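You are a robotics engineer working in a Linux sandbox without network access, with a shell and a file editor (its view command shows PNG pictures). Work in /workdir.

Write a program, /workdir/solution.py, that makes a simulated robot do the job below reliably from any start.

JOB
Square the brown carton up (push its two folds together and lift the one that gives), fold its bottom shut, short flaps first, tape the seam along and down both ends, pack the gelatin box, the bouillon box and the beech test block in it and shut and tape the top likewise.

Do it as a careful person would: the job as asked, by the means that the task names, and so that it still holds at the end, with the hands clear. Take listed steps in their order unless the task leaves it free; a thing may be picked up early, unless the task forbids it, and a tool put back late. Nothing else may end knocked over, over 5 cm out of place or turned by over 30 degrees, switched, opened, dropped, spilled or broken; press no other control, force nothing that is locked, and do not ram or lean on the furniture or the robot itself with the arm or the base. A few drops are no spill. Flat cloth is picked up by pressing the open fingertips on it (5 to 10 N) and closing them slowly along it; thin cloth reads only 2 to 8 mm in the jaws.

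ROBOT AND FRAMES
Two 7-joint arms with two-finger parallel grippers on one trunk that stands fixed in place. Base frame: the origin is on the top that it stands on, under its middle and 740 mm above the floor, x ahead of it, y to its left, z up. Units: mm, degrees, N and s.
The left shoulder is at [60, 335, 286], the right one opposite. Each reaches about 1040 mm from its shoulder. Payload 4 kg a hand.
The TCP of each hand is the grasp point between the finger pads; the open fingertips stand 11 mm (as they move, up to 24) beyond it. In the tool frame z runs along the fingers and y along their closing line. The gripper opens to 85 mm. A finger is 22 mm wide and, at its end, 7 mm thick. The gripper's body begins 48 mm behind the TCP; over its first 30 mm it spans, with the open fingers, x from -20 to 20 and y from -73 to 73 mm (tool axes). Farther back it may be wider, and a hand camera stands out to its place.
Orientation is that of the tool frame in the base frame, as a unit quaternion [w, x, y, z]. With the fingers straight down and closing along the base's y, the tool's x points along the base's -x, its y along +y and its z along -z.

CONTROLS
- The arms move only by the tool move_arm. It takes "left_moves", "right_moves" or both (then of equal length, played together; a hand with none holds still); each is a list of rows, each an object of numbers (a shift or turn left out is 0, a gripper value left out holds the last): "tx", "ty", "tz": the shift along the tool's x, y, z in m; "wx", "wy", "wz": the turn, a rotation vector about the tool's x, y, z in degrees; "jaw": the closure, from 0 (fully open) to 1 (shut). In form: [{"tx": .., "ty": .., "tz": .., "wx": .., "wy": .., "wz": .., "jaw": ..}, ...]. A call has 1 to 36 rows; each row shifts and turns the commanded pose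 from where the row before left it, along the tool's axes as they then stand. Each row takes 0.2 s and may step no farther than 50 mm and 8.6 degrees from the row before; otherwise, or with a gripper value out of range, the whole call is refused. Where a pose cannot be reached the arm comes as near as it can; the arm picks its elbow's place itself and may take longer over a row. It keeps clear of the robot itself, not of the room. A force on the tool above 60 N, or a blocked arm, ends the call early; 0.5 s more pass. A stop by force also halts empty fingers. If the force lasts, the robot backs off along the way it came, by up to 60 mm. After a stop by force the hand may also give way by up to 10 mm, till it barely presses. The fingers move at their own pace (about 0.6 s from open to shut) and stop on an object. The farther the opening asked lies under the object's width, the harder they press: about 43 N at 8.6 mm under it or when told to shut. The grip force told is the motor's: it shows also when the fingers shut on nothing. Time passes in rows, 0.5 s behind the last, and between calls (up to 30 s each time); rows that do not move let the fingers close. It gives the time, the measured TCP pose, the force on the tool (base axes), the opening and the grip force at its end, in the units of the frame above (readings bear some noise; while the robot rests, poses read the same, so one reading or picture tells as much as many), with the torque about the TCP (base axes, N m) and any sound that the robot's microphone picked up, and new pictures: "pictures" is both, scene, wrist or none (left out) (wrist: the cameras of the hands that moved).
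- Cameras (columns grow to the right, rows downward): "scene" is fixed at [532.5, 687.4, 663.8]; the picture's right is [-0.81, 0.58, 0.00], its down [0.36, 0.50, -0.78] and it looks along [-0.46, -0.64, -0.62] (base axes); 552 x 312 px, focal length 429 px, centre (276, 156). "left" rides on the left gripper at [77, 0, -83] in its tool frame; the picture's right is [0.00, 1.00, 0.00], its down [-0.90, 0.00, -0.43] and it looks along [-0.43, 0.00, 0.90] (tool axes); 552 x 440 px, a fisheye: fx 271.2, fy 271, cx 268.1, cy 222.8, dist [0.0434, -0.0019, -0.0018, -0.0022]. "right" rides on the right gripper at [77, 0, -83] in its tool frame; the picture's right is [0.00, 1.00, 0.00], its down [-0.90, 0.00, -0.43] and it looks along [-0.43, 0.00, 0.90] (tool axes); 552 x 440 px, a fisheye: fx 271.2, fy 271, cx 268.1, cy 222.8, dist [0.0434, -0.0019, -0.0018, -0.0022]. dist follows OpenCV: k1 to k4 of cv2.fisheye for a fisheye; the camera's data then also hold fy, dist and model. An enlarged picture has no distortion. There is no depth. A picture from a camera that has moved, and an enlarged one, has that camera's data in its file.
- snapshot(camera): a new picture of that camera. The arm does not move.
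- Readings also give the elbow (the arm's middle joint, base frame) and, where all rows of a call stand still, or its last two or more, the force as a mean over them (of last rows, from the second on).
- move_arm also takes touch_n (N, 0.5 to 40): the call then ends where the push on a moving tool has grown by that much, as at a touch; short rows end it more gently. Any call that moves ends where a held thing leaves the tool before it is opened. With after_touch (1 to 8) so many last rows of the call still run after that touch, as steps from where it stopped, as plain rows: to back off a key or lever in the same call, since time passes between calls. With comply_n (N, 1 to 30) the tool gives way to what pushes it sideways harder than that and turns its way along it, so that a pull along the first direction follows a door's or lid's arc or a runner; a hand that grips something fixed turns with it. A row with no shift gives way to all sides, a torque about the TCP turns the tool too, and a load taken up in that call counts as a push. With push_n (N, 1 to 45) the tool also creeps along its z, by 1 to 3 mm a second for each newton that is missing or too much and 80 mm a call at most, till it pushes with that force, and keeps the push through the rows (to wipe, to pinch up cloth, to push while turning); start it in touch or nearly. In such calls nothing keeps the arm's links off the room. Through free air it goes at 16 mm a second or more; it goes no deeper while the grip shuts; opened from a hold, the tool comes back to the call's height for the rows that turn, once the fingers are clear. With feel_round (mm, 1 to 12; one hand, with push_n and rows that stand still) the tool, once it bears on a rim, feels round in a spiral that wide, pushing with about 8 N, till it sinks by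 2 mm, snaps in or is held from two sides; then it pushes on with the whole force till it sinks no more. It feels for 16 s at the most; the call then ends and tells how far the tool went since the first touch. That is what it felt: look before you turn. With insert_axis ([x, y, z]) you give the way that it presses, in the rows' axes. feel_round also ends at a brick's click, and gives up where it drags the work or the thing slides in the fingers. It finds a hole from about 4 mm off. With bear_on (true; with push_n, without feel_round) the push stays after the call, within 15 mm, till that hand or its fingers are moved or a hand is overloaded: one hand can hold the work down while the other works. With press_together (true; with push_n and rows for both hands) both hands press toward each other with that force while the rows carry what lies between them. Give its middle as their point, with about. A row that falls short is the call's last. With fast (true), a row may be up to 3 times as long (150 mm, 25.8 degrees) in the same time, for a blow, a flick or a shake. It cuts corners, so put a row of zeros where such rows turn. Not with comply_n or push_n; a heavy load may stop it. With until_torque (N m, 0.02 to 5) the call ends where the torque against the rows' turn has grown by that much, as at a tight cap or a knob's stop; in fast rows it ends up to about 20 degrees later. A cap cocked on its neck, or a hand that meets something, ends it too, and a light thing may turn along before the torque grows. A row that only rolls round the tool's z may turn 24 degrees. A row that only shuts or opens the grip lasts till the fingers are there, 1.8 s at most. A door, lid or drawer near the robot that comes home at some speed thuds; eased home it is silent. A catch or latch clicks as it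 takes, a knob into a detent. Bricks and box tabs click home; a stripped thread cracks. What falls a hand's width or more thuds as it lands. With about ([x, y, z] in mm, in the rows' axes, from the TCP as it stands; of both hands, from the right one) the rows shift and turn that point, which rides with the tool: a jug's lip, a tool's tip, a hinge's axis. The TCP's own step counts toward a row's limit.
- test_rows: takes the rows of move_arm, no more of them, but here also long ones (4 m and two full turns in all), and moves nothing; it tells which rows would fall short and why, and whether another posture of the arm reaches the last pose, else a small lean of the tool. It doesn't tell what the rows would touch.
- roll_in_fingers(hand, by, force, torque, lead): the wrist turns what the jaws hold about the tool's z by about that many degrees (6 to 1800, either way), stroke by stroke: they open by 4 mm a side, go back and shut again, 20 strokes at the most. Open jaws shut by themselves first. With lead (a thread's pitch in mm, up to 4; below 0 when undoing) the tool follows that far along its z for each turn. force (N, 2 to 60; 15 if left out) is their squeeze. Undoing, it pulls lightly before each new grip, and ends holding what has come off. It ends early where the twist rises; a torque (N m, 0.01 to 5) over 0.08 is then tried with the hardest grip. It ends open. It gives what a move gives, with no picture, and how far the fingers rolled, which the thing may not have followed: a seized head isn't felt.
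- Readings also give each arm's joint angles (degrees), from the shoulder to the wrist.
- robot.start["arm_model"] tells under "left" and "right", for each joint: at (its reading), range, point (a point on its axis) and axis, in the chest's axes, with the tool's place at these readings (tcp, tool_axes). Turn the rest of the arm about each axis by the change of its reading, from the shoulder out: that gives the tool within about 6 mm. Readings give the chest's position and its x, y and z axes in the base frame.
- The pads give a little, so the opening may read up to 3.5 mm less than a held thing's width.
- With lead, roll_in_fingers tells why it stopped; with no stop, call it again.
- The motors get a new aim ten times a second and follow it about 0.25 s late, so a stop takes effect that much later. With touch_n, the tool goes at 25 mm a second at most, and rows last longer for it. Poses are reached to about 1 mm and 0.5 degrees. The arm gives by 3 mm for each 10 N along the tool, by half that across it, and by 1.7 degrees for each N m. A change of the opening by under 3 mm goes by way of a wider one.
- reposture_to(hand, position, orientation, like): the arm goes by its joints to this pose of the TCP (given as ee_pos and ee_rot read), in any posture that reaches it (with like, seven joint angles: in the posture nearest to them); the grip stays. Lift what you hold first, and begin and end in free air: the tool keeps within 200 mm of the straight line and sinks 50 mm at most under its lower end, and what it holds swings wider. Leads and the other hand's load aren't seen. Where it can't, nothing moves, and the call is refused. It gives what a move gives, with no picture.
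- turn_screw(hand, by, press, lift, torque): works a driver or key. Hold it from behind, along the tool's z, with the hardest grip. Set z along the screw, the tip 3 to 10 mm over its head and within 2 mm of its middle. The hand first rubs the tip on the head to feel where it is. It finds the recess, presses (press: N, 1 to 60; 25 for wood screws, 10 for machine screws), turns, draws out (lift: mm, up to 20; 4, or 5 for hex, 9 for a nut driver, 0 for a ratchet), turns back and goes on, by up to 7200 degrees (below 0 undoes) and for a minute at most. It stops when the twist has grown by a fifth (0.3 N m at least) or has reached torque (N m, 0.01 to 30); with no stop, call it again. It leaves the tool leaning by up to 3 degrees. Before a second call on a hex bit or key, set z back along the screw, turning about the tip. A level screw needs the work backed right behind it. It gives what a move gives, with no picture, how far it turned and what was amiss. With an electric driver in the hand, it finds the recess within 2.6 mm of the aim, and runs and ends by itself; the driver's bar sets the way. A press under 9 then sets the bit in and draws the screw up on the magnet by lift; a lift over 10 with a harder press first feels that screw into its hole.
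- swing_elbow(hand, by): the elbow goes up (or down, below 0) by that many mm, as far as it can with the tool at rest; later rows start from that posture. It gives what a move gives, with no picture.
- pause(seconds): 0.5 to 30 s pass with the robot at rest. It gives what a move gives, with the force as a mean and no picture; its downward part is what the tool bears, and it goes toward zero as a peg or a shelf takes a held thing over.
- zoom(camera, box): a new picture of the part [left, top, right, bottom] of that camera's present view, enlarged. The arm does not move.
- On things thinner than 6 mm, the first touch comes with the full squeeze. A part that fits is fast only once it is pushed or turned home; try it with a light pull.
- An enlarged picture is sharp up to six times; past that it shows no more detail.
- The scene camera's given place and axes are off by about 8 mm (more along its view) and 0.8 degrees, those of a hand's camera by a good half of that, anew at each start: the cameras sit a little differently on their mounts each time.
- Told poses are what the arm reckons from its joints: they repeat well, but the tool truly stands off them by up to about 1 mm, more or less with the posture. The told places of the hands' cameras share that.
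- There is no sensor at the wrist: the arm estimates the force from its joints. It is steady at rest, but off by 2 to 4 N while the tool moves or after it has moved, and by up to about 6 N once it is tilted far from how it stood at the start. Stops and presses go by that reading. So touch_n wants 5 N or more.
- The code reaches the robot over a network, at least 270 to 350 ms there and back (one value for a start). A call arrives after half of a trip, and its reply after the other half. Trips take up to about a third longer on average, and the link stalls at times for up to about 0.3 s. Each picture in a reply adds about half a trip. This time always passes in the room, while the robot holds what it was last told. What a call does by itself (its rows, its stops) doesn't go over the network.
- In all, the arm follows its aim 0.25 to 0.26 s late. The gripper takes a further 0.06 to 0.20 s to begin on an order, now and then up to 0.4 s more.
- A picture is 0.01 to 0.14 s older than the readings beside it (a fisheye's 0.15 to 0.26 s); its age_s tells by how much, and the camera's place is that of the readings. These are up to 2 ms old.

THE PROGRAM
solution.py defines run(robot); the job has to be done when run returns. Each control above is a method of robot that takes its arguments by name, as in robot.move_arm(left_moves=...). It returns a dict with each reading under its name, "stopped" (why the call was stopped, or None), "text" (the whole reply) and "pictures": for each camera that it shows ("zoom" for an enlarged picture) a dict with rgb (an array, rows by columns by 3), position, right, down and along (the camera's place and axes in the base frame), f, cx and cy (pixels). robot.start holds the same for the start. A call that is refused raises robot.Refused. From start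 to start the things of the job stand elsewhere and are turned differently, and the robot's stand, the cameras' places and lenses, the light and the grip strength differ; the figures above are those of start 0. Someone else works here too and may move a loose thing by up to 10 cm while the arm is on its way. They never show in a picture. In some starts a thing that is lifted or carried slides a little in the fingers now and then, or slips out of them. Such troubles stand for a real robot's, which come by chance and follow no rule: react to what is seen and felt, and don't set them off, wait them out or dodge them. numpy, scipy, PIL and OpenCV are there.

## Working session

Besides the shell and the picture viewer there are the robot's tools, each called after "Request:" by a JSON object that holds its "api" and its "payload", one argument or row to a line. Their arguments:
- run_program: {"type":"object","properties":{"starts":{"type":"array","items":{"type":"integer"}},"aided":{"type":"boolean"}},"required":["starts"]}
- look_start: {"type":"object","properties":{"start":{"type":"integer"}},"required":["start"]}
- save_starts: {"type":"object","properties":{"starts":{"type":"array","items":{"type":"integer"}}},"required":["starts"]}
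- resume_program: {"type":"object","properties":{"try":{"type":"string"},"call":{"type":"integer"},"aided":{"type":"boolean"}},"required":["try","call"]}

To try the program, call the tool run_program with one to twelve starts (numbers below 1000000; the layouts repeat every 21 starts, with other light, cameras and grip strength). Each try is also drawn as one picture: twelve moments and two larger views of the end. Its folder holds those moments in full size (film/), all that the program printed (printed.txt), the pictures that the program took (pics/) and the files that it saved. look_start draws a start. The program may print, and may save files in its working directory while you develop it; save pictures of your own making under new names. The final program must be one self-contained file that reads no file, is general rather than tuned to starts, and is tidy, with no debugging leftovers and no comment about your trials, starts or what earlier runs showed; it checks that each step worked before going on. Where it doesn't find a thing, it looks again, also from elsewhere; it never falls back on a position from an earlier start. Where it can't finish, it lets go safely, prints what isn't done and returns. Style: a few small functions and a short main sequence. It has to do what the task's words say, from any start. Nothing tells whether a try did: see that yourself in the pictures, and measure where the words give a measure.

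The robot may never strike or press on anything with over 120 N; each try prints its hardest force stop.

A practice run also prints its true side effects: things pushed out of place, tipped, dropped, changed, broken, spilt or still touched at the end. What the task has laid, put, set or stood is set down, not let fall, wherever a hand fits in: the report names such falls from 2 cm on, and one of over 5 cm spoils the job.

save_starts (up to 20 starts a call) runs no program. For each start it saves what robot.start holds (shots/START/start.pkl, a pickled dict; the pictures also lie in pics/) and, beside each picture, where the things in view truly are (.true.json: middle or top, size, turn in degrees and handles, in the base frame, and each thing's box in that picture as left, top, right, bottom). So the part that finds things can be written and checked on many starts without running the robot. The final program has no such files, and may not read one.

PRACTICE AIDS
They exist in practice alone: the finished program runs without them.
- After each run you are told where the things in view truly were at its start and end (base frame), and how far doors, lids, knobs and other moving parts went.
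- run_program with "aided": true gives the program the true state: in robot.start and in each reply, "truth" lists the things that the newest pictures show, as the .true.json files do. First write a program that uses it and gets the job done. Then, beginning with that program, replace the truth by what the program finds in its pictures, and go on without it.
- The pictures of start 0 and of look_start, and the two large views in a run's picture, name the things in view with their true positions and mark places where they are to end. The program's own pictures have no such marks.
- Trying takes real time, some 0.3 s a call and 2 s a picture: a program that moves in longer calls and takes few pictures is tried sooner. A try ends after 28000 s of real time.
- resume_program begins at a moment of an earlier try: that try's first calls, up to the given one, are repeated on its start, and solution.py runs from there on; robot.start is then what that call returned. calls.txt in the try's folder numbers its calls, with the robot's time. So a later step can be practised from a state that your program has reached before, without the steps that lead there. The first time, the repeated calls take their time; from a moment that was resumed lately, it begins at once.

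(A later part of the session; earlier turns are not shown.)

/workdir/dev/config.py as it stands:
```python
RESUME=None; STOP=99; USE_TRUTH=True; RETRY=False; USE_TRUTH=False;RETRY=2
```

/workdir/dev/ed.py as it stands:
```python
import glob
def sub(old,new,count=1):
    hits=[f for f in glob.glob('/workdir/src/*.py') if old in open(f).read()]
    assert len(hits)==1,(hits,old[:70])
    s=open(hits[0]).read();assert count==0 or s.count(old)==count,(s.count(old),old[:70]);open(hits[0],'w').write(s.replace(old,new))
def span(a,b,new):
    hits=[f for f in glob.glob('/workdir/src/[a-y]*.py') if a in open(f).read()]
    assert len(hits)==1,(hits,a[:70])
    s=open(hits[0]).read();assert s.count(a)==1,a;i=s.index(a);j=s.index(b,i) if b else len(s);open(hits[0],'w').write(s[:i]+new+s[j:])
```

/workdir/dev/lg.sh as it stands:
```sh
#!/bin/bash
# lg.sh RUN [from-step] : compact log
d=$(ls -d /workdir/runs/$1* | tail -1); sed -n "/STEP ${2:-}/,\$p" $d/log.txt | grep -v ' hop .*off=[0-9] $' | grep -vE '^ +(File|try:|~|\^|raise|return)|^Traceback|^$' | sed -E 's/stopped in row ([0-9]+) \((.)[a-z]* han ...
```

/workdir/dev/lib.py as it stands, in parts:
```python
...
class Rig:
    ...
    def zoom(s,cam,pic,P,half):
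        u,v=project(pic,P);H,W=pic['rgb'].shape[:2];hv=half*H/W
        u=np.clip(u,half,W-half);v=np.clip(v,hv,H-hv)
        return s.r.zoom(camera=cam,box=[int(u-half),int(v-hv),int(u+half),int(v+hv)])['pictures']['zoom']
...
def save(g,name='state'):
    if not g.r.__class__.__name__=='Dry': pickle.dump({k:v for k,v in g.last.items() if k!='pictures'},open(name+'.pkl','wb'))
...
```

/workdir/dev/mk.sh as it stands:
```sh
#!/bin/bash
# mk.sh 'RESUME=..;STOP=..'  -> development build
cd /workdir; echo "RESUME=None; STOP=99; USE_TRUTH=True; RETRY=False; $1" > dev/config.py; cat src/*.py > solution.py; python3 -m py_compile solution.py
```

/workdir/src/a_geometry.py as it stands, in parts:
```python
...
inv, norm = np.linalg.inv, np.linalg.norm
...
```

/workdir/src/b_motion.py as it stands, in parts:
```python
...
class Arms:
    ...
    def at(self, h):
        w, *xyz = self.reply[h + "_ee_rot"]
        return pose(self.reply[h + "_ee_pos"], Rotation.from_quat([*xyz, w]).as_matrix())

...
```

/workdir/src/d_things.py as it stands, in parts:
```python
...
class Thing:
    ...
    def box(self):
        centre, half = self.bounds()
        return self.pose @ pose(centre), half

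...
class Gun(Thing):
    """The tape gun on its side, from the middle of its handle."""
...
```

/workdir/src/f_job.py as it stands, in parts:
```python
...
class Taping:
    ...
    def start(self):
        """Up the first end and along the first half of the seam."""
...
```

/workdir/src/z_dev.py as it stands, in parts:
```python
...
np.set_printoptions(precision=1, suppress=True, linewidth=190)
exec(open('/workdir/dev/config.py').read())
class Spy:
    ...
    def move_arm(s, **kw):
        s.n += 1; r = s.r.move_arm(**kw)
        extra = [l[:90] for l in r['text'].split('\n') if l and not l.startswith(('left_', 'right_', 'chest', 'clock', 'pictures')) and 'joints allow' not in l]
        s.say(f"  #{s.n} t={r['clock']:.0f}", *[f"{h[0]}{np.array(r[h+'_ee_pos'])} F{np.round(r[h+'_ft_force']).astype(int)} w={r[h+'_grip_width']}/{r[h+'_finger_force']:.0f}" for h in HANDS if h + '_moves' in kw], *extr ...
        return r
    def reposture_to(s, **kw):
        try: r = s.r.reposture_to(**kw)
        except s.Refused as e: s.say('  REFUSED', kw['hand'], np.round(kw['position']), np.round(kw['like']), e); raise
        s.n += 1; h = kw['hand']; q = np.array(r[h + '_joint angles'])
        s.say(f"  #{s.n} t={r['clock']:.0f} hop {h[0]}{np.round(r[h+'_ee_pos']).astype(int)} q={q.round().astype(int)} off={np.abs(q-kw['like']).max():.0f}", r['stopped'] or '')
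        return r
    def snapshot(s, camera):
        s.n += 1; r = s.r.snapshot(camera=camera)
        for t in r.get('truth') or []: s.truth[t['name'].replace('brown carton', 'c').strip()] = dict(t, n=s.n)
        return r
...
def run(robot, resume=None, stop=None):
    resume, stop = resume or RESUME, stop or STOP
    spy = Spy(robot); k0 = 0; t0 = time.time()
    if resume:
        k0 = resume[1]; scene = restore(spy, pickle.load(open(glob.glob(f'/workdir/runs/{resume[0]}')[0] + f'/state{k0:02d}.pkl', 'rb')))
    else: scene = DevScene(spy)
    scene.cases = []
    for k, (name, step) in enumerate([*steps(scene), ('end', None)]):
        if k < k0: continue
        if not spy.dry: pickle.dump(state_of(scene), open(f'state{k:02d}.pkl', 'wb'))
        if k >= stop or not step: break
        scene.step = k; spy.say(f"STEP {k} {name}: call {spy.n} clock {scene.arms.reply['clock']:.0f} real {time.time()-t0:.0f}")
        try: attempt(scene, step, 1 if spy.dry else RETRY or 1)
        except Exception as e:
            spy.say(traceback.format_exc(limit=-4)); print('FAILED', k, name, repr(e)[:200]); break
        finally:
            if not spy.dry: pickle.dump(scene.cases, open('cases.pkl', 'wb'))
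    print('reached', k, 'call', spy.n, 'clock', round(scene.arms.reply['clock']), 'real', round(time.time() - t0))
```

```bash
cd /workdir; bash dev/lg.sh 047_start0 10 | head -90
```

```text
STEP 10 tape the bottom: call 212 clock 612 real 841
 #215 t=622 l[350. 420.1 380.3] F[0 -1 0] w=85.3/0 r[350. -420. 379.6] F[0 0 2] w=84.7/0
see tape gun [221] q=[0.92, -0.07] at [178. 533.6] -169.8 [] ERR [4.7 0.2] 0.2 true []
 #222 t=639 l[150. 528.1 140.9] F[-2 -1 -2] w=54.4/0
 #223 t=644 l[150.7 528.3 30.5] F[-2 0 0] w=54.4/0
 #224 t=646 l[150.8 528.3 30.8] F[-1 1 2] w=22.1/43
 #225 t=648 l[150.1 528. 141.1] F[-1 0 -4] w=22.1/43
see carton [230, 231] q=[0.98, -0.08] at [236.5 -88.5] -0.2 [91. 90. 46.] ERR [-0.1 1.5] -0.2 true [88.8 87.9 44.4]
 #232 t=664 r[303.3 -98.3 249.5] F[3 1 -1] w=84.7/0
 #233 t=668 r[303.6 -99.1 199.4] F[6 3 28] w=86.0/4
 #234 t=670 l[115.1 -86.6 329.6] F[-1 1 -3] w=22.1/43
 #235 t=672 l[139.3 -87.2 327.9] F[-10 1 -4] w=22.1/43
 #236 t=673 l[142.2 -87.2 327.5] F[-11 2 -4] w=22.1/43
 #237 t=676 l[148.8 -87.3 376.4] F[-2 1 -3] w=22.1/44 heard: rip
 #238 t=678 l[157.4 -87.4 376.3] F[-6 1 -2] w=22.1/43
 #239 t=679 l[161.5 -87.5 377.] F[-7 3 -1] w=22.1/43
 #240 t=681 l[169.9 -88.4 392.7] F[-1 -1 -4] w=22.1/42
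 #241 t=682 l[180.2 -88.6 390.3] F[-1 0 0] w=22.1/43
 #242 t=683 l[180.2 -88.9 390.1] F[-1 1 8] w=22.1/43
 #243 t=686 l[224.9 -90.6 390.] F[-3 1 7] w=22.1/42
 #244 t=689 l[274.6 -91.8 390.] F[-2 1 9] w=22.1/43 heard: snap
 #245 t=692 r[304.7 -100. 228.2] F[5 -1 -3] w=84.7/0
 #246 t=694 r[255.5 -153.2 216.6] F[6 2 -2] w=17.3/0
 #247 t=696 r[256.5 -151.4 203.1] F[4 1 18] w=17.7/1
 #248 t=699 l[324.7 -93.3 387.8] F[-3 1 6] w=22.1/43
 #249 t=704 l[421. -95.8 368.9] F[-2 1 6] w=22.1/43
 #250 t=708 l[506.3 -97.9 332.1] F[-3 2 8] w=22.1/43
 #251 t=712 l[525.3 -99.3 314.7] F[-1 1 -4] w=22.1/43
 #252 t=713 l[515.6 -98.4 317.4] F[1 1 -4] w=22.1/43
 #253 t=714 l[509.7 -97.6 318.2] F[4 0 -4] w=22.1/42
 #254 t=717 l[507.7 -97.3 277.] F[4 0 -2] w=22.1/44
 #255 t=719 l[548. -100.9 275.9] F[-2 1 -3] w=22.1/43
 #256 t=722 l[548.8 -100. 375.9] F[-2 0 -4] w=22.1/43
 #257 t=724 r[256. -154. 208.7] F[4 1 1] w=17.3/0 stopped in row 3 (right hand): the held thing left the tool; the commanded pose is now the
 #258 t=725 r[253.4 -157.4 263.9] F[2 1 -1] w=17.3/0
 #260 t=730 r[349.8 -419.6 379.8] F[3 0 -2] w=85.3/0
 REFUSED left [577. 248. 271.] [-26. 59. -83. 59. -138. -101. 3.] it found no way there; nothing moved
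 #264 t=743 l[150.4 528.9 53.2] F[-1 -1 -4] w=22.1/43
 #265 t=746 l[150.7 529. 30.4] F[-2 0 -3] w=22.1/43 TOUCH l10
 #266 t=747 l[150.2 528.7 31.1] F[-2 0 -1] w=30.3/0
 #267 t=749 l[150.4 528.1 141.] F[-1 0 -2] w=30.3/0
see carton [269, 272] q=[0.98, 0.02] at [256. -69.] -3.2 [87. 90. 90.] ERR [-0.2 -0.8] -0.3 true [88.3 88.2 48.6]
STEP 11 turn the carton over: call 272 clock 758 real 1107
 #273 t=761 l[299.3 63.5 442.8] F[1 -1 0] w=25.5/0 r[299.2 -239.2 442.4] F[0 0 0] w=24.5/0
 REFUSED left [792. 295. 426.] [-19. 55. -64. 100. -26. -87. 65.] it found no way there; nothing moved
 REFUSED left [792. 295. 426.] [-19. 55. -64. 100. -26. -87. 65.] it found no way there; nothing moved
 REFUSED left [720. 115. 340.] [-18. 64. -39. 110. 37. -81. 81.] it found no way there; nothing moved
 REFUSED left [788. 216. 414.] [-19. 59. -51. 105. 6. -84. 73.] it found no way there; nothing moved
see carton [287, 288] q=[0.96, 0.11] at [260. -68.5] -4.0 [88.5 90. 90.] ERR [3.8 -0.] -1.0 true [88.3 88.2 48.6]
 #289 t=802 l[268.3 44.1 97.7] F[-1 0 2] w=25.5/0 r[254.7 -182.6 98.1] F[3 -2 0] w=24.5/0
 #290 t=804 l[268.9 34.3 97.4] F[-1 25 5] w=26.5/3 r[257. -172.9 97.5] F[-1 -24 2] w=25.2/4
 #291 t=812 l[236.8 16.5 99.5] F[0 32 22] w=27.9/10 r[237.1 -189.6 94.4] F[4 -20 10] w=25.8/7
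 #292 t=814 l[236.7 16.9 96.4] F[-2 5 1] w=24.5/2 r[237.2 -191.2 91.2] F[4 -5 -1] w=24.5/0 stopped in row 3 (right hand): the held thing left the tool; the commanded pose is now the
 #293 t=815 l[236.8 17.6 95.2] F[-2 5 2] w=22.8/0 r[237.2 -191. 90.4] F[4 -4 -1] w=24.8/0 TOUCH l1
 #294 t=818 l[236.5 70.9 95.6] F[-1 2 0] w=25.2/0 r[236.7 -244.4 90.6] F[2 -2 0] w=24.5/0
 #302 t=842 hop r[601 -322 434] q=[27 0 15 106 42 30 -96] off=17 
see carton [299, 304] q=[0.94, 0.1] at [270. -86.] -4.0 [88. 0. -22.] ERR [77. -57.] -94.0 true [89.2 0. 0.2]
STEP 12 open the top wide: call 304 clock 847 real 1220
 #305 t=849 l[299.5 62.9 442.8] F[0 -1 1] w=42.5/0 r[299. -239.5 442.4] F[2 1 -1] w=42.5/0
see carton [309, 310] q=[0.9, 0.15] at [125.5 -53.] 5.0 [104.2 0. -20.] ERR [64.2 141.3] -29.0 true [91.1 0.7 0.2]
see carton [312, 314] q=[0.86, 0.11] at [130. -88.] 25.0 [91. 0. -8.5] ERR [48.4 109.7] -9.0 true [91.1 0.7 0.2]
MISHAP Failed('the carton is not where it was')
 #315 t=877 l[307.8 81.4 509.7] F[0 0 -1] w=42.5/0
 #316 t=879 r[308.8 -257.6 509.8] F[3 1 0] w=42.5/0
 #319 t=889 l[350.1 420.4 379.7] F[0 0 1] w=85.3/0 r[350.3 -420.2 379.5] F[0 1 -1] w=84.7/0
see carton [321, 323, 325, 327, 333, 335, 337, 339] q=[0.86, 0.11] at [128. -90.] 25.0 [93.2 0. -25.5] ERR [45.6 -44.8] -9.0 true [88.9 0.7 0.2]
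see tape gun [321, 323, 325, 327, 333, 335, 337, 339] q=[0.8, -0.18] at [177.5 534.6] -170.3 [] ERR [5.2 0.1] -0.3 true []
see gelatin box [321, 323, 325, 327, 333, 335, 337, 339] q=[0.98, 0.0] at [15. -159.5] 134.2 [] ERR [1.1 0.4] -0.8 true []
see bouillon box [321, 323, 325, 327, 333, 335, 337, 339] q=[0.72, 0.01] at [257. -368.] -179.2 [] ERR [0. 0.] 0.8 true []
see beech test block [321, 323, 325, 327, 333, 335, 337, 339] q=[0.79, 0.0] at [-62. -190.] -133.2 [] ERR [-1.4 0.] 1.8 true []
 #340 t=964 l[349.7 420. 379.5] F[1 0 0] w=42.5/0 r[338.8 -148.8 380.3] F[1 0 -1] w=42.2/0
see carton [343, 344] q=[0.9, 0.14] at [168.5 -72.] 36.5 [103.8 0. -19.5] ERR [91.8 -59.7] -2.5 true [89. 1.8 0.2]
see carton [346, 348] q=[0.85, 0.1] at [126. -88.] 26.5 [93.2 0. -20.5] ERR [46. -42.] -8.5 true [88.7 1.6 0.2]
 #351 t=1005 l[96.7 -23.8 230.9] F[1 1 2] w=42.8/1 r[166.9 -150.4 250.2] F[0 -1 6] w=42.5/1 stops so far: 1, the hardest at 84 N stopped in row 4 (right hand): the force on the tool passed i
 if not bend_flaps(scene, "long", scene.carton.form[2] + 20, -80, -30):
 arms.move({h: path[:2] for h, path in paths.items()}, step=20)
<run_path>.Failed: a move ended early (stopped in row 4 (right hand): the force on the tool passed its limit at 84 N (the readings are from after the stop); the commanded pose is now the mea
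```

```bash
cd /workdir && bash dev/lg.sh 047_start3 4 | head -36; echo; bash dev/lg.sh 047_start2 4 | head -40
```

```text
STEP 4 bring the carton within reach: call 73 clock 212 real 275
 #75 t=218 l[350.4 419.8 379.8] F[-1 0 1] w=85.2/0 r[350.4 -420. 380.2] F[-2 -1 0] w=85.2/0
see carton [79] q=[0.97, 0.0] at [-3. 208.] 135.2 [2. 0. 0.] ERR [-5.7 -2.8] 0.2 true [2. 0. 0.]
 #80 t=232 r[-10.3 211.4 32.6] F[-2 -1 0] w=85.2/0
 #81 t=234 r[-8.8 211.5 22.9] F[-2 -2 6] w=85.2/0
 #82 t=241 r[212.8 1.3 22.4] F[-6 3 4] w=85.6/0
 #83 t=243 r[215.2 -0.4 119.9] F[-1 2 -2] w=85.2/0
see carton [85, 87] q=[0.96, 0.01] at [187.5 34.] 133.0 [2. 0. 0.] ERR [-1.7 -1.9] -1.0 true [2. 0. 0.]
see carton [92] q=[0.98, 0.01] at [188. 30.5] 133.5 [2. 0. 0.] ERR [-4.6 0.2] -0.5 true [2. 0. 0.]
 #93 t=281 l[186.6 34.5 33.3] F[-1 -1 0] w=85.2/0
 #94 t=283 l[187.4 34.2 23.2] F[0 -1 9] w=85.6/0
 #95 t=287 l[213.6 -0.8 22.9] F[-3 0 7] w=85.6/0
 #96 t=288 l[214.9 0.3 120.5] F[-2 0 -1] w=85.2/0
see carton [98, 100] q=[0.97, 0.01] at [195.5 27.] 131.5 [2. 0. 0.] ERR [-2.2 -1.6] 0.5 true [2. 0. 0.]
see carton [104] q=[0.97, 0.0] at [189.5 30.] 131.2 [2. 0. 0.] ERR [4. 0.9] 0.3 true [2. 0. 0.]
 #105 t=321 l[195.2 27.4 33.1] F[-1 -2 -1] w=85.2/0
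 #106 t=322 l[195. 26.5 23.1] F[0 0 8] w=85.6/0
 #107 t=326 l[213.5 -0.6 22.9] F[-2 1 6] w=85.6/0
 #108 t=328 l[215. 0.8 120.4] F[-1 0 0] w=85.2/0
see carton [110, 112] q=[0.97, 0.01] at [197.5 25.5] 130.8 [2. 0. 0.] ERR [-1.8 -2.] -0.2 true [2. 0. 0.]
MISHAP Failed('the flat carton does not follow the fingers')
 #113 t=340 l[307.7 80.9 509.7] F[-1 0 0] w=85.2/0
 #114 t=342 r[308. -257.5 509.1] F[-2 -1 -1] w=85.2/0
see carton [121, 123, 125, 127, 130, 132, 134, 136] q=[0.96, 0.02] at [194. 27.] 131.5 [2. 0. 0.] ERR [1.6 -0.3] 0.5 true [2. 0. 0.]
see tape gun [121, 123, 125, 127, 130, 132, 134, 136] q=[0.73, -0.11] at [-246.2 504.8] -125.3 []
see gelatin box [121, 123, 125, 127, 130, 132, 134, 136] q=[0.84, 0.02] at [415. -95.] -0.5 [] ERR [-1. 1.] -0.5 true []
see bouillon box [121, 123, 125, 127, 130, 132, 134, 136] q=[0.82, 0.0] at [15.5 -176.5] -42.5 [] ERR [0. -0.7] 2.5 true []
see beech test block [121, 123, 125, 127, 130, 132, 134, 136] q=[0.75, 0.02] at [424. -1.5] 10.2 [] ERR [0.1 0.5] -1.7 true []
see carton [139] q=[0.98, 0.01] at [197.5 23.5] 130.8 [2. 0. 0.] ERR [-3.3 -0.7] -0.2 true [2. 0. 0.]
 #140 t=444 l[193.7 27.1 31.9] F[0 0 -1] w=85.2/0
 #141 t=446 l[194.4 27. 23.2] F[1 0 7] w=85.6/0
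 #142 t=450 l[213.7 0.7 22.9] F[-1 0 6] w=85.6/1
 #143 t=451 l[214.6 0.1 120.5] F[0 -1 -1] w=85.2/0
see carton [145, 147] q=[0.97, 0.0] at [199. 25.] 129.5 [2. 0. 0.] ERR [-1. -2.] -0.5 true [2. 0. 0.]
see carton [151] q=[0.98, 0.0] at [199. 22.] 130.0 [2. 0. 0.] ERR [-3.3 -0.1] -0.0 true [2. 0. 0.]
 #152 t=492 l[198.3 25.3 32.4] F[-1 0 0] w=85.2/0

STEP 4 bring the carton within reach: call 75 clock 231 real 298
 #77 t=238 l[349.8 419.7 379.7] F[0 0 -1] w=85.3/0 r[350. -420. 379.5] F[2 -2 -2] w=85.3/0
see carton [79] q=[0.97, 0.0] at [169. -106.] -84.5 [2. 0. 0.] ERR [-3.8 -1.2] 0.5 true [2. 0. 0.]
 #80 t=245 l[170.8 -111.1 32.7] F[1 0 1] w=85.3/0
 #81 t=246 l[170.5 -111.4 23.1] F[1 1 7] w=85.7/0
 #82 t=250 l[215.5 -2.1 23.2] F[2 -4 6] w=85.7/0
 #83 t=251 l[215.3 -0. 120.3] F[2 -2 -2] w=85.3/0
see carton [85, 87] q=[0.97, 0.0] at [209. -10.] -87.0 [2. 0. 0.] ERR [2.1 -1.] 0.0 true [2. 0. 0.]
STEP 5 push the carton open: call 87 clock 264 real 342
 #88 t=267 l[305.1 239.1 442.5] F[0 0 0] w=0.0/11 r[305.3 -63.7 442.4] F[0 2 -3] w=0.0/16
see carton [91, 92] q=[0.72, 0.0] at [208.5 -10.5] -86.2 [2.2 0. 0.] ERR [2.6 -1.6] 0.7 true [2. 0. 0.]
 #93 t=277 l[209.3 201.7 22.8] F[1 -1 -1] w=0.0/12 r[230.9 -220.6 23.6] F[0 2 -2] w=0.0/16
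 #94 t=280 l[210.5 185.6 23.6] F[2 27 3] w=0.0/10 r[228.9 -204.4 23.7] F[3 -26 2] w=0.0/10
 #95 t=283 r[225.2 -199.9 62.7] F[1 -27 3] w=0.0/10
 #96 t=291 l[209.5 203.2 22.9] F[0 -1 1] w=0.0/11 r[227. -212.7 66.4] F[1 1 -2] w=0.0/16
 #97 t=293 l[209. 202.7 113.4] F[1 -1 1] w=0.0/11 r[227. -212.5 156.8] F[1 1 -2] w=0.0/16
see carton [99, 101] q=[0.97, 0.0] at [205.9 -1.5] -87.5 [26. 0. 0.]
STEP 6 square it up: call 101 clock 300 real 408
MISHAP Failed('no arm can reach a flap to pin')
 #102 t=302 l[305.1 239.4 442.3] F[1 -2 1] w=11.9/0
 #103 t=304 l[313.7 257. 509.5] F[1 0 0] w=11.9/0
 #104 t=306 r[305. -63.8 442.3] F[1 0 0] w=11.9/0
 #105 t=308 r[313.5 -81.9 509.8] F[-1 2 -1] w=11.9/0
 #108 t=318 l[350. 419.8 379.8] F[0 0 -1] w=84.7/0 r[349.6 -419.7 379.7] F[2 0 -1] w=84.7/0
see carton [110, 112, 114, 116, 121, 123, 125, 127] q=[0.96, 0.0] at [207.9 -1.5] -87.0 [26.2 0. 0.] ERR [-0.1 0.4] 0.0 true [27.3 0. 0.]
see tape gun [110, 112, 114, 116, 121, 123, 125, 127] q=[0.67, -0.05] at [112. -496.4] -11.2 [] ERR [0.7 1.9] -2.3 true []
see gelatin box [110, 112, 114, 116, 121, 123, 125, 127] q=[0.78, 0.02] at [352.5 272.5] 90.7 [] ERR [-0.5 -0.5] 0.7 true []
see bouillon box [110, 112, 114, 116, 121, 123, 125, 127] q=[0.75, 0.0] at [15. 178.] 45.0 [] ERR [1.4 1.4] -0.0 true []
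see beech test block [110, 112, 114, 116, 121, 123, 125, 127] q=[0.62, 0.0] at [241. 370.] 91.2 [] ERR [-1. -1.] 1.3 true []
 #128 t=385 l[350.1 419.5 379.8] F[1 -2 0] w=0.0/16 r[338.7 -148.5 379.8] F[-1 1 -2] w=0.0/16
 end = first((end for end in (1, -1) if arms.can(pinner, pinning(carton, end), 0)), "a flap to pin")
<run_path>.Failed: no arm can reach a flap to pin
```

```bash
cd /workdir && bash dev/lg.sh 046_start0 10 | sed -n 7,36p; grep -n "#23[3-9]\|#24[0-4]" runs/047_start0/log.txt | cut -c1-250 | grep heard; ls runs/047_start0/pics | sed -n '/^2[2-9]/p' | tr '\n' ' '; cat dev/sheet.py
```

```text
see carton [214, 215] q=[0.97, -0.08] at [241.6 -88.] 0.8 [91.2 87.8 45.1] ERR [0.3 2.] -0.2 true [88.7 88. 44.]
 #216 t=629 r[307.4 -93.1 249.8] F[2 0 1] w=85.3/0
 #217 t=632 r[309.6 -93.2 193.3] F[4 2 12] w=86.7/5
 #218 t=635 l[119.8 -89.5 329.] F[0 0 -2] w=22.1/43
 #219 t=637 l[143.8 -90. 328.9] F[-7 -1 -2] w=22.1/43
 #220 t=640 l[148.6 -89. 374.8] F[-6 -1 -5] w=22.1/43 heard: rip, rip
 #221 t=641 l[152.4 -89.5 375.5] F[-8 0 -4] w=22.1/43
 #222 t=643 l[159.4 -89.9 394.3] F[-3 0 2] w=22.1/42 heard: rip
 #223 t=644 l[170.4 -89.4 394.2] F[-3 0 8] w=22.1/42
 #224 t=647 l[214.8 -88.3 394.3] F[-3 0 9] w=22.1/43 heard: rip, rip
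 #225 t=650 l[265.4 -87.8 394.4] F[-3 1 10] w=22.1/43 heard: rip
 #226 t=652 r[308. -93.8 197.4] F[2 0 -2] w=85.3/0 stopped in row 3 (right hand): the held thing left the tool; the commanded pose is now the
 #227 t=654 r[308.6 -93. 228.4] F[2 2 -4] w=85.3/0
 #228 t=656 r[262.8 -149.2 216.3] F[1 -1 0] w=17.7/0
 #229 t=658 r[263.3 -148.2 204.] F[2 1 21] w=17.7/1
 #230 t=661 l[314.7 -86.7 392.3] F[-3 0 1] w=22.1/43 heard: rip
 #231 t=666 l[410.4 -84.8 372.3] F[-1 0 5] w=22.1/43 heard: rip, rip
 #232 t=670 l[496.4 -82.9 333.9] F[-3 2 4] w=22.1/43 heard: rip, rip
 #233 t=673 l[513.8 -83.1 318.4] F[-1 1 -4] w=22.1/43
 #234 t=675 l[507. -81.9 321.9] F[5 1 -4] w=22.1/42 heard: rip
 #235 t=676 l[502.7 -81.6 322.4] F[9 0 -3] w=22.1/42
 #236 t=679 l[500.5 -81.3 281.2] F[9 2 -2] w=22.1/43 heard: rip
 #237 t=680 l[479.2 -82.6 296.1] F[9 0 -5] w=22.4/43
 #238 t=681 l[462.4 -82.1 307.9] F[11 0 -4] w=22.4/43 heard: snap
 #239 t=684 l[498.6 -84.3 305.5] F[-1 0 -3] w=22.4/43
 #240 t=685 l[500.7 -83.3 405.1] F[0 1 -3] w=22.4/43
 #241 t=687 r[262.8 -153.4 264.4] F[2 0 -2] w=17.7/0
 #243 t=692 r[349.8 -420.2 379.9] F[1 0 0] w=85.3/0
 #246 t=699 l[155.1 529.7 50.8] F[-1 0 -5] w=22.1/43
 #247 t=702 l[155. 530.3 30.8] F[-2 0 -3] w=22.1/43 TOUCH l9
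231:  #237 t=676 l[148.8 -87.3 376.4] F[-2  1 -3] w=22.1/44 heard: rip
238:  #244 t=689 l[274.6 -91.8 390. ] F[-2  1  9] w=22.1/43 heard: snap
224_right.json 224_right.png 226_left.json 226_left.png 232_right.json 232_right.png 233_left.json 233_left.png 244_right.json 244_right.png 245_left.json 245_left.png 251_left.json 251_left.png 253_right.json 253_right.png 263_left.json 263_left.png 273_left.json 273_left.png 274_right.json 274_right.png import sys,glob,os
from PIL import Image,ImageDraw
run=sorted(glob.glob('/workdir/runs/'+sys.argv[1]+'*'))[-1]
pat=sys.argv[2] if len(sys.argv)>2 else '*'
cols=int(sys.argv[3]) if len(sys.argv)>3 else 3
sl=eval('slice(%s)'%sys.argv[4]) if len(sys.argv)>4 else slice(None)
sc=float(sys.argv[5]) if len(sys.argv)>5 else 1
fs=[f for f in sorted(glob.glob(run+'/pics/'+pat+'.png')) if not os.path.basename(f).startswith('000')][sl]
ims=[Image.open(f).convert('RGB') for f in fs]
ims=[i.resize((int(i.width*sc),int(i.height*sc)),Image.LANCZOS) for i in ims]
W=max(i.width for i in ims)
rows=[ims[i:i+cols] for i in range(0,len(ims),cols)]
M=Image.new('RGB',(W*min(cols,len(ims)),sum(max(i.height for i in r) for r in rows)));y=0;k=0
for r in rows:
    for j,i in enumerate(r):
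        M.paste(i,(j*W,y));ImageDraw.Draw(M).text((j*W+3,y+2),os.path.basename(fs[k])[:-4],fill=(255,255,0));k+=1
    y+=max(i.height for i in r)
M.save('/tmp/s.png');print(run,len(fs),M.size)
```

```bash
cd /workdir && python3 dev/sheet.py 047_start0 '2[3-5]*' 3 0,6 1; ls runs/047_start0/film; sed -n 228,246p runs/047_start0/calls.txt | cut -c1-200
```

```text
/workdir/runs/047_start0 6 (1656, 880)
00_0s.png
01_32s.png
02_82s.png
03_113s.png
04_162s.png
05_218s.png
06_312s.png
07_397s.png
08_553s.png
09_686s.png
10_909s.png
11_1005s.png
228 660.2 s reposture_to
229 661.9 s reposture_to
230 662.2 s snapshot
231 662.7 s snapshot
232 664.4 s move_arm
233 667.8 s move_arm
234 670.3 s move_arm
235 672.3 s move_arm
236 673.3 s move_arm
237 676.2 s move_arm
238 677.6 s move_arm
239 678.7 s move_arm
240 681.0 s move_arm
241 682.4 s move_arm
242 683.4 s move_arm
243 686.3 s move_arm
244 689.3 s move_arm
245 691.6 s move_arm
246 694.0 s move_arm
```

View /tmp/s.png

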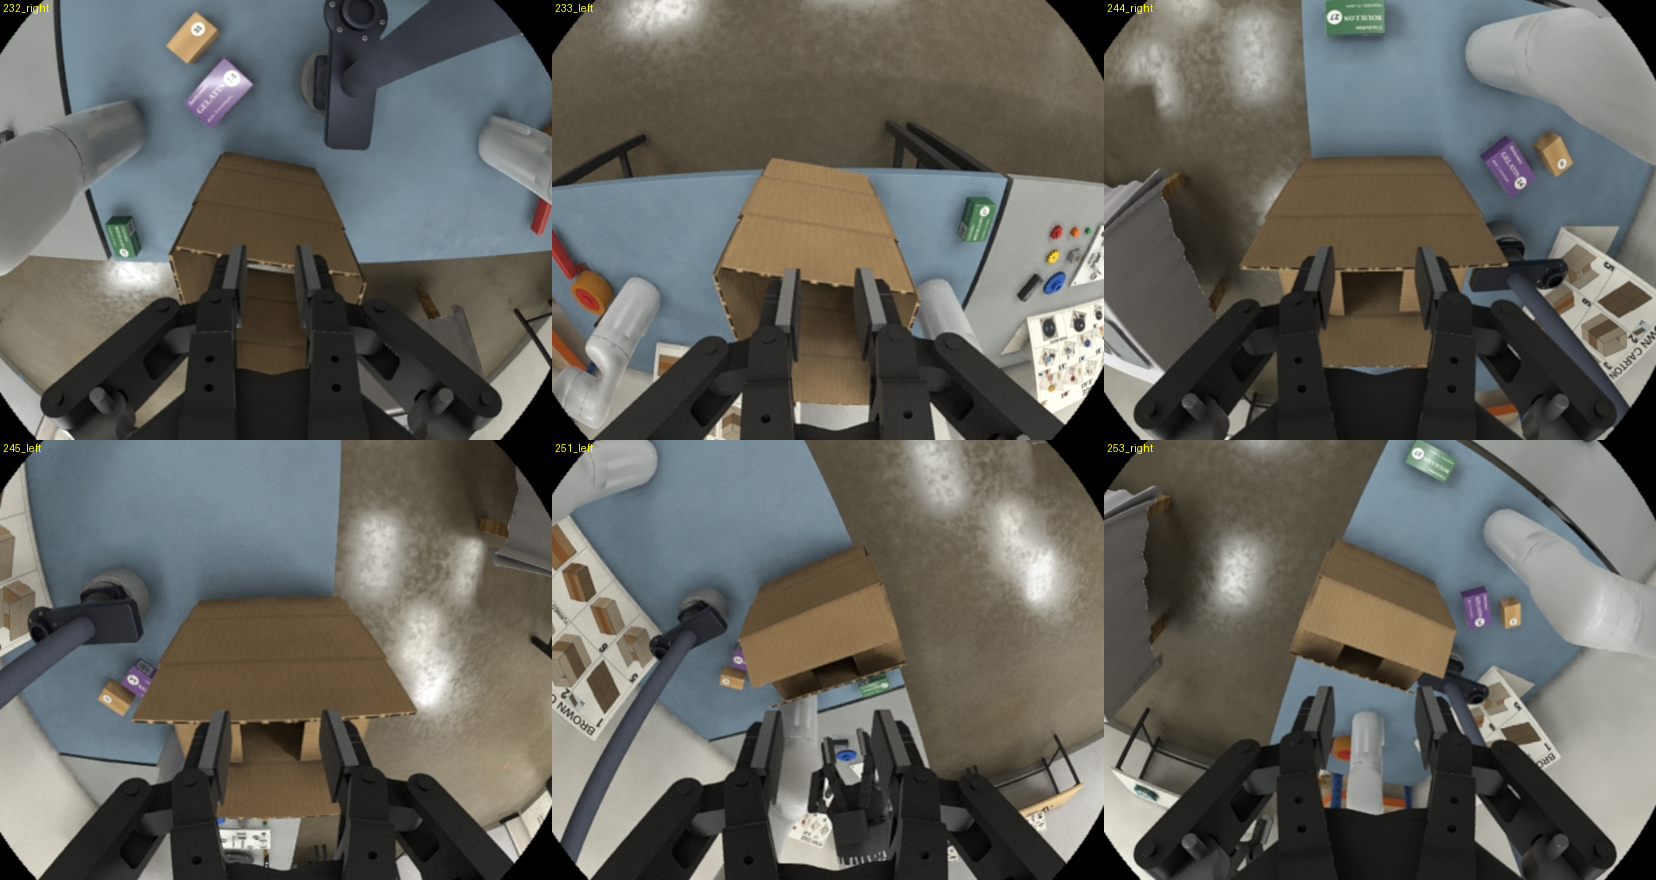

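```bash
cd /workdir && ls runs/047_start0/pics/*.png | sed 's/.*\///' | sed -n '/^\(27\|28\|29\|3[0-3]\)/p' | tr '\n' ' '; python3 - <<'EOF'
from PIL import Image
import glob
fs=sorted(glob.glob('/workdir/runs/047_start0/pics/27*.png'))+['/workdir/runs/047_start0/film/09_686s.png']+sorted(glob.glob('/workdir/runs/047_start0/pics/3[0-4]*.png'))[:3]
M=Image.new('RGB',(552*3,880))
for k,f in enumerate(fs):
    i=Image.open(f).convert('RGB');i.thumbnail((552,440));M.paste(i,(k%3*552,k//3*440))
M.save('/tmp/s.png')
EOF
```

```text
273_left.png 274_right.png 315_right.png 318_left.png 338_left.png 339_right.png 
```

View /tmp/s.png

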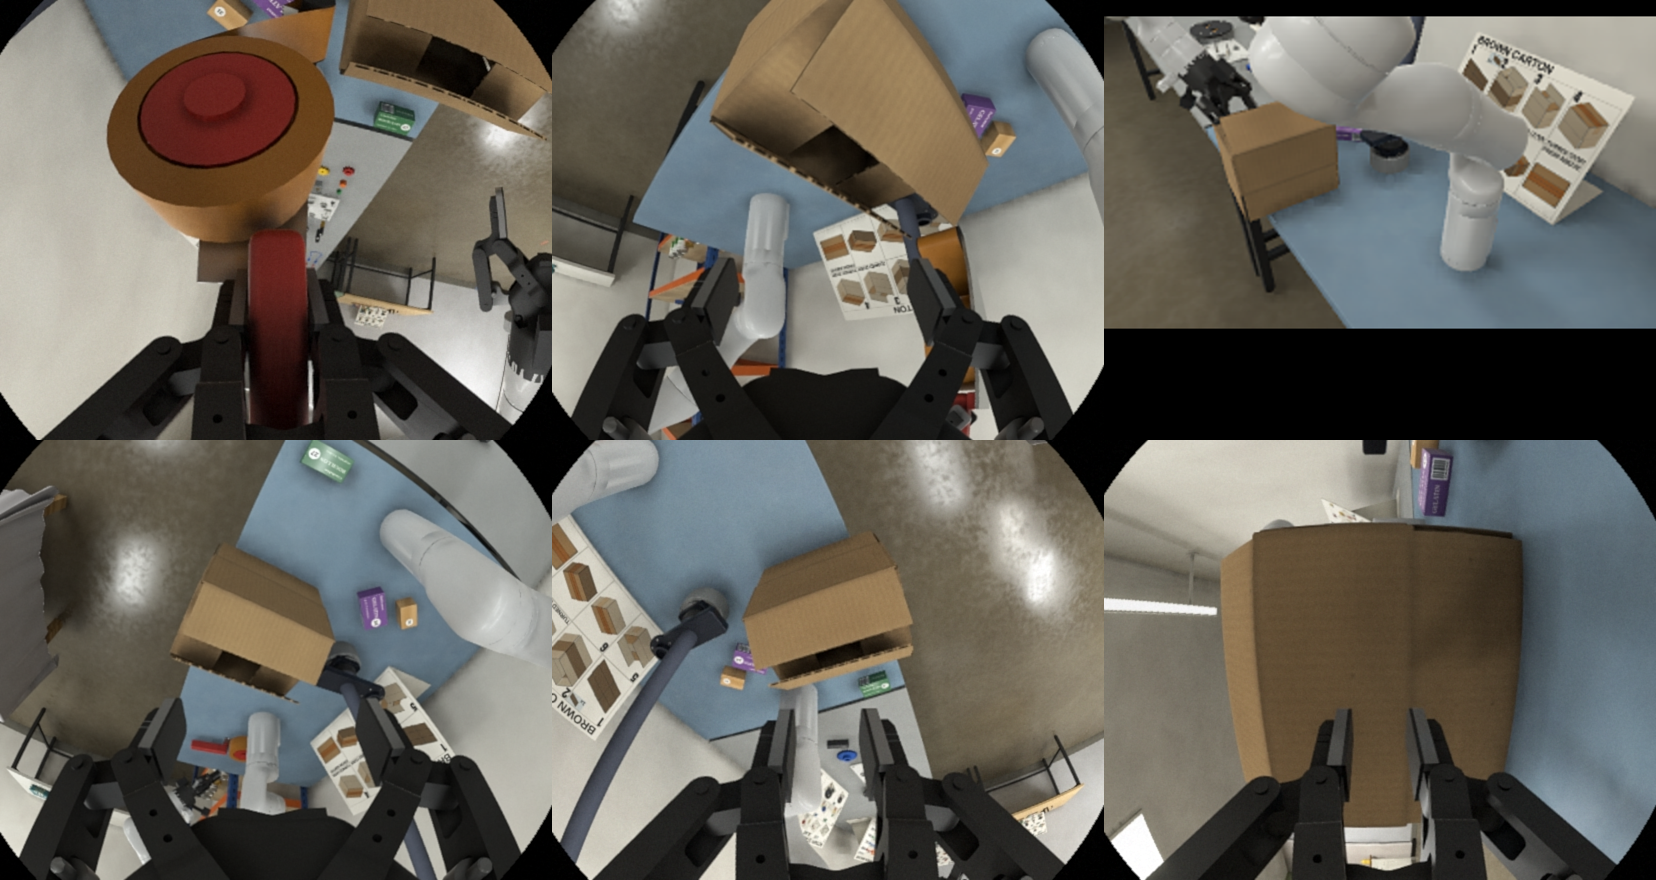

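```bash
cd /workdir && python3 - <<'EOF'
import sys;sys.path.insert(0,'/workdir/dev')
from ed import *
sub("""if h + '_moves' in kw], *extra)
""","""if h + '_moves' in kw], *extra)
        if not s.dry and WATCH and any(f.name in WATCH for f in traceback.extract_stack()):
            cam = s.r.start['pictures'].get('scene') or s.__dict__.setdefault('cam', None) or s.r.snapshot(camera='scene')['pictures']['scene']; s.cam = cam
            d = s.focus() - cam['position']; u, v = (cam['f'] * (d @ cam[k]) / (d @ cam['along']) + cam[c] for k, c in (('right', 'cx'), ('down', 'cy')))
            u, v = np.clip(u, 50, 500), np.clip(v, 36, 275); s.r.zoom(camera='scene', box=[int(u - 48), int(v - 34), int(u + 48), int(v + 34)])
            for h in WATCH_HANDS: s.r.snapshot(camera=h)
""")
sub("    scene.cases = []\n","    scene.cases = []; spy.focus = lambda: next(((scene.arms.at(h) @ inv(g) @ (Gun.ROLLER if t is scene.gun else np.eye(4)))[:3, 3] for h, (t, g) in scene.arms.held.items()), scene.carton.box()[0][:3, 3])\n")
EOF
sed -i 's/RETRY=False;/RETRY=False; WATCH=(); WATCH_HANDS=();/' dev/mk.sh; bash dev/mk.sh 'RESUME=("047_start0",10);STOP=11;USE_TRUTH=False;WATCH=("start",);WATCH_HANDS=("right",)'
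```

```text
(no output)
```

Request:
{"api": "resume_program", "payload": {
  "try": "047_start0",
  "call": 212,
  "aided": true
}}

```text
start 0: the program ran to its end; ended at 777 s after 88 calls; force stops 0; side effects: none; picture: runs/048_start0/film.png
truly, at the start (base frame, mm): brown carton middle [142.0, 80.0, 2.0], turned 90.0 degrees; gelatin box middle [57.0, -193.0, 15.0], turned -5.0 degrees; brown carton inside top [187.0, 80.0, 79.0], turned 90.0 degrees; bouillon box middle [163.0, -244.0, 16.0], turned 6.0 degrees; beech test block middle [262.0, -197.0, 18.0], turned 138.0 degrees; brown carton front bottom flap middle [231.0, 80.0, 2.0], turned to 0.0 degrees (shut 90.0, open 0.0); brown carton back bottom flap middle [231.0, 230.0, 11.0], turned to 0.0 degrees (shut 90.0, open 0.0); brown carton left bottom flap middle [227.0, 45.0, 8.0], turned to 0.0 degrees (shut 90.0, open 0.0); brown carton right bottom flap middle [227.0, 265.0, 4.0], turned to -0.0 degrees (shut 90.0, open 0.0)
truly, at the end (base frame, mm): brown carton middle [248.0, -146.0, 127.0], turned 0.0 degrees; gelatin box middle [16.0, -160.0, 15.0], turned 135.0 degrees; bouillon box middle [257.0, -368.0, 16.0], turned 0.0 degrees; beech test block middle [-63.0, -191.0, 18.0], turned 135.0 degrees; brown carton back bottom flap middle [251.0, -19.0, 205.0], turned to 43.8 degrees (shut 90.0, open 0.0); brown carton front bottom flap middle [248.0, -116.0, 200.0], turned to 53.3 degrees (shut 90.0, open 0.0); brown carton right bottom flap middle [324.0, -69.0, 175.0], turned to 87.3 degrees (shut 90.0, open 0.0); brown carton left bottom flap middle [176.0, -70.0, 174.0], turned to 88.3 degrees (shut 90.0, open 0.0); brown carton back wall middle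 [251.0, 7.0, 127.0], turned to 91.0 degrees (shut 90.0, open 0.0); brown carton right wall middle [362.0, -70.0, 127.0], turned to 89.0 degrees (shut 90.0, open 0.0); brown carton back top flap middle [251.0, 7.0, 38.0], turned to 0.8 degrees (shut 90.0, open 0.0); brown carton front top flap middle [248.0, -146.0, 38.0], turned to 0.5 degrees (shut 90.0, open 0.0); brown carton right top flap middle [362.0, -70.0, 42.0], turned to -0.0 degrees (shut 90.0, open 0.0)
truly, parts that move: brown carton front bottom flap turns from 90 (shut) to 0 (open) degrees: 0 at the start, -0.2 to 90.4 on the way, 53.3 at the end; brown carton back bottom flap turns from 90 (shut) to 0 (open) degrees: 0 at the start, 0 to 87.4 on the way, 43.8 at the end; brown carton left bottom flap turns from 90 (shut) to 0 (open) degrees: 0 at the start, 0 to 165.3 on the way, 88.3 at the end; brown carton right bottom flap turns from 90 (shut) to 0 (open) degrees: -0 at the start, -0 to 161 on the way, 87.3 at the end; brown carton back wall turns from 90 (shut) to 0 (open) degrees: 178 at the start, 45 to 178 on the way, 91 at the end; brown carton left wall turns from 90 (shut) to 0 (open) degrees: 2 at the start, 2 to 135 on the way, 88.9 at the end; brown carton right wall turns from 90 (shut) to 0 (open) degrees: 2 at the start, 2 to 135 on the way, 89 at the end; brown carton back top flap turns from 90 (shut) to 0 (open) degrees: 0 at the start, 0 to 1.7 on the way, 0.8 at the end
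reached 11 call 277 clock 777 real 369
```

```bash
cd /workdir && bash dev/lg.sh 048_start0 10 | sed -n 8,24p; python3 dev/sheet.py 048_start0 '*zoom*' 4 0,12 0.75; cp /tmp/s.png /tmp/s2.png; python3 dev/sheet.py 048_start0 '*right*' 4 1,13 0.8
```

```text
see carton [231, 232] q=[0.98, -0.08] at [236.5 -88.5] -0.2 [91.5 90. 46.] ERR [-0.1 1.5] -0.2 true [88.8 87.9 44.4]
 #233 t=668 r[303.2 -98.4 249.3] F[2 2 -1] w=84.7/0
 #234 t=671 r[304.2 -99.5 199.3] F[5 3 28] w=85.7/3
 #235 t=674 l[116. -86.1 329.2] F[0 1 -3] w=22.1/42
 #236 t=677 l[139.3 -87.4 328.1] F[-7 1 -4] w=22.1/43
 #237 t=679 l[143.7 -87.8 328.1] F[-9 2 -3] w=22.1/43
 #238 t=681 l[147.2 -87.8 327.9] F[-8 0 -2] w=22.1/43
 #239 t=685 l[153.6 -87.5 375.1] F[-3 2 -3] w=22.1/42
 #240 t=688 l[160.4 -87.9 375.9] F[-7 2 -1] w=22.1/43
 #241 t=691 l[170.2 -88.1 391.5] F[-2 1 -2] w=22.1/43
 #242 t=693 l[180.9 -88.1 390.2] F[0 0 3] w=22.1/43
 #243 t=696 l[180.9 -88.2 390.] F[1 0 9] w=22.1/44
 #244 t=699 l[225.3 -90.2 390.] F[-2 1 8] w=22.1/43
 #245 t=704 l[274.8 -91.5 389.8] F[-1 1 10] w=22.1/43
 #246 t=707 r[304.6 -99.9 228.3] F[6 -1 -4] w=84.7/0
 #247 t=709 r[255.1 -153. 216.5] F[3 1 -2] w=16.7/0
 #248 t=711 r[256.7 -151.8 203.1] F[2 1 18] w=17.3/1
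/workdir/runs/048_start0 11 (1656, 702)
/workdir/runs/048_start0 12 (1764, 1056)
```

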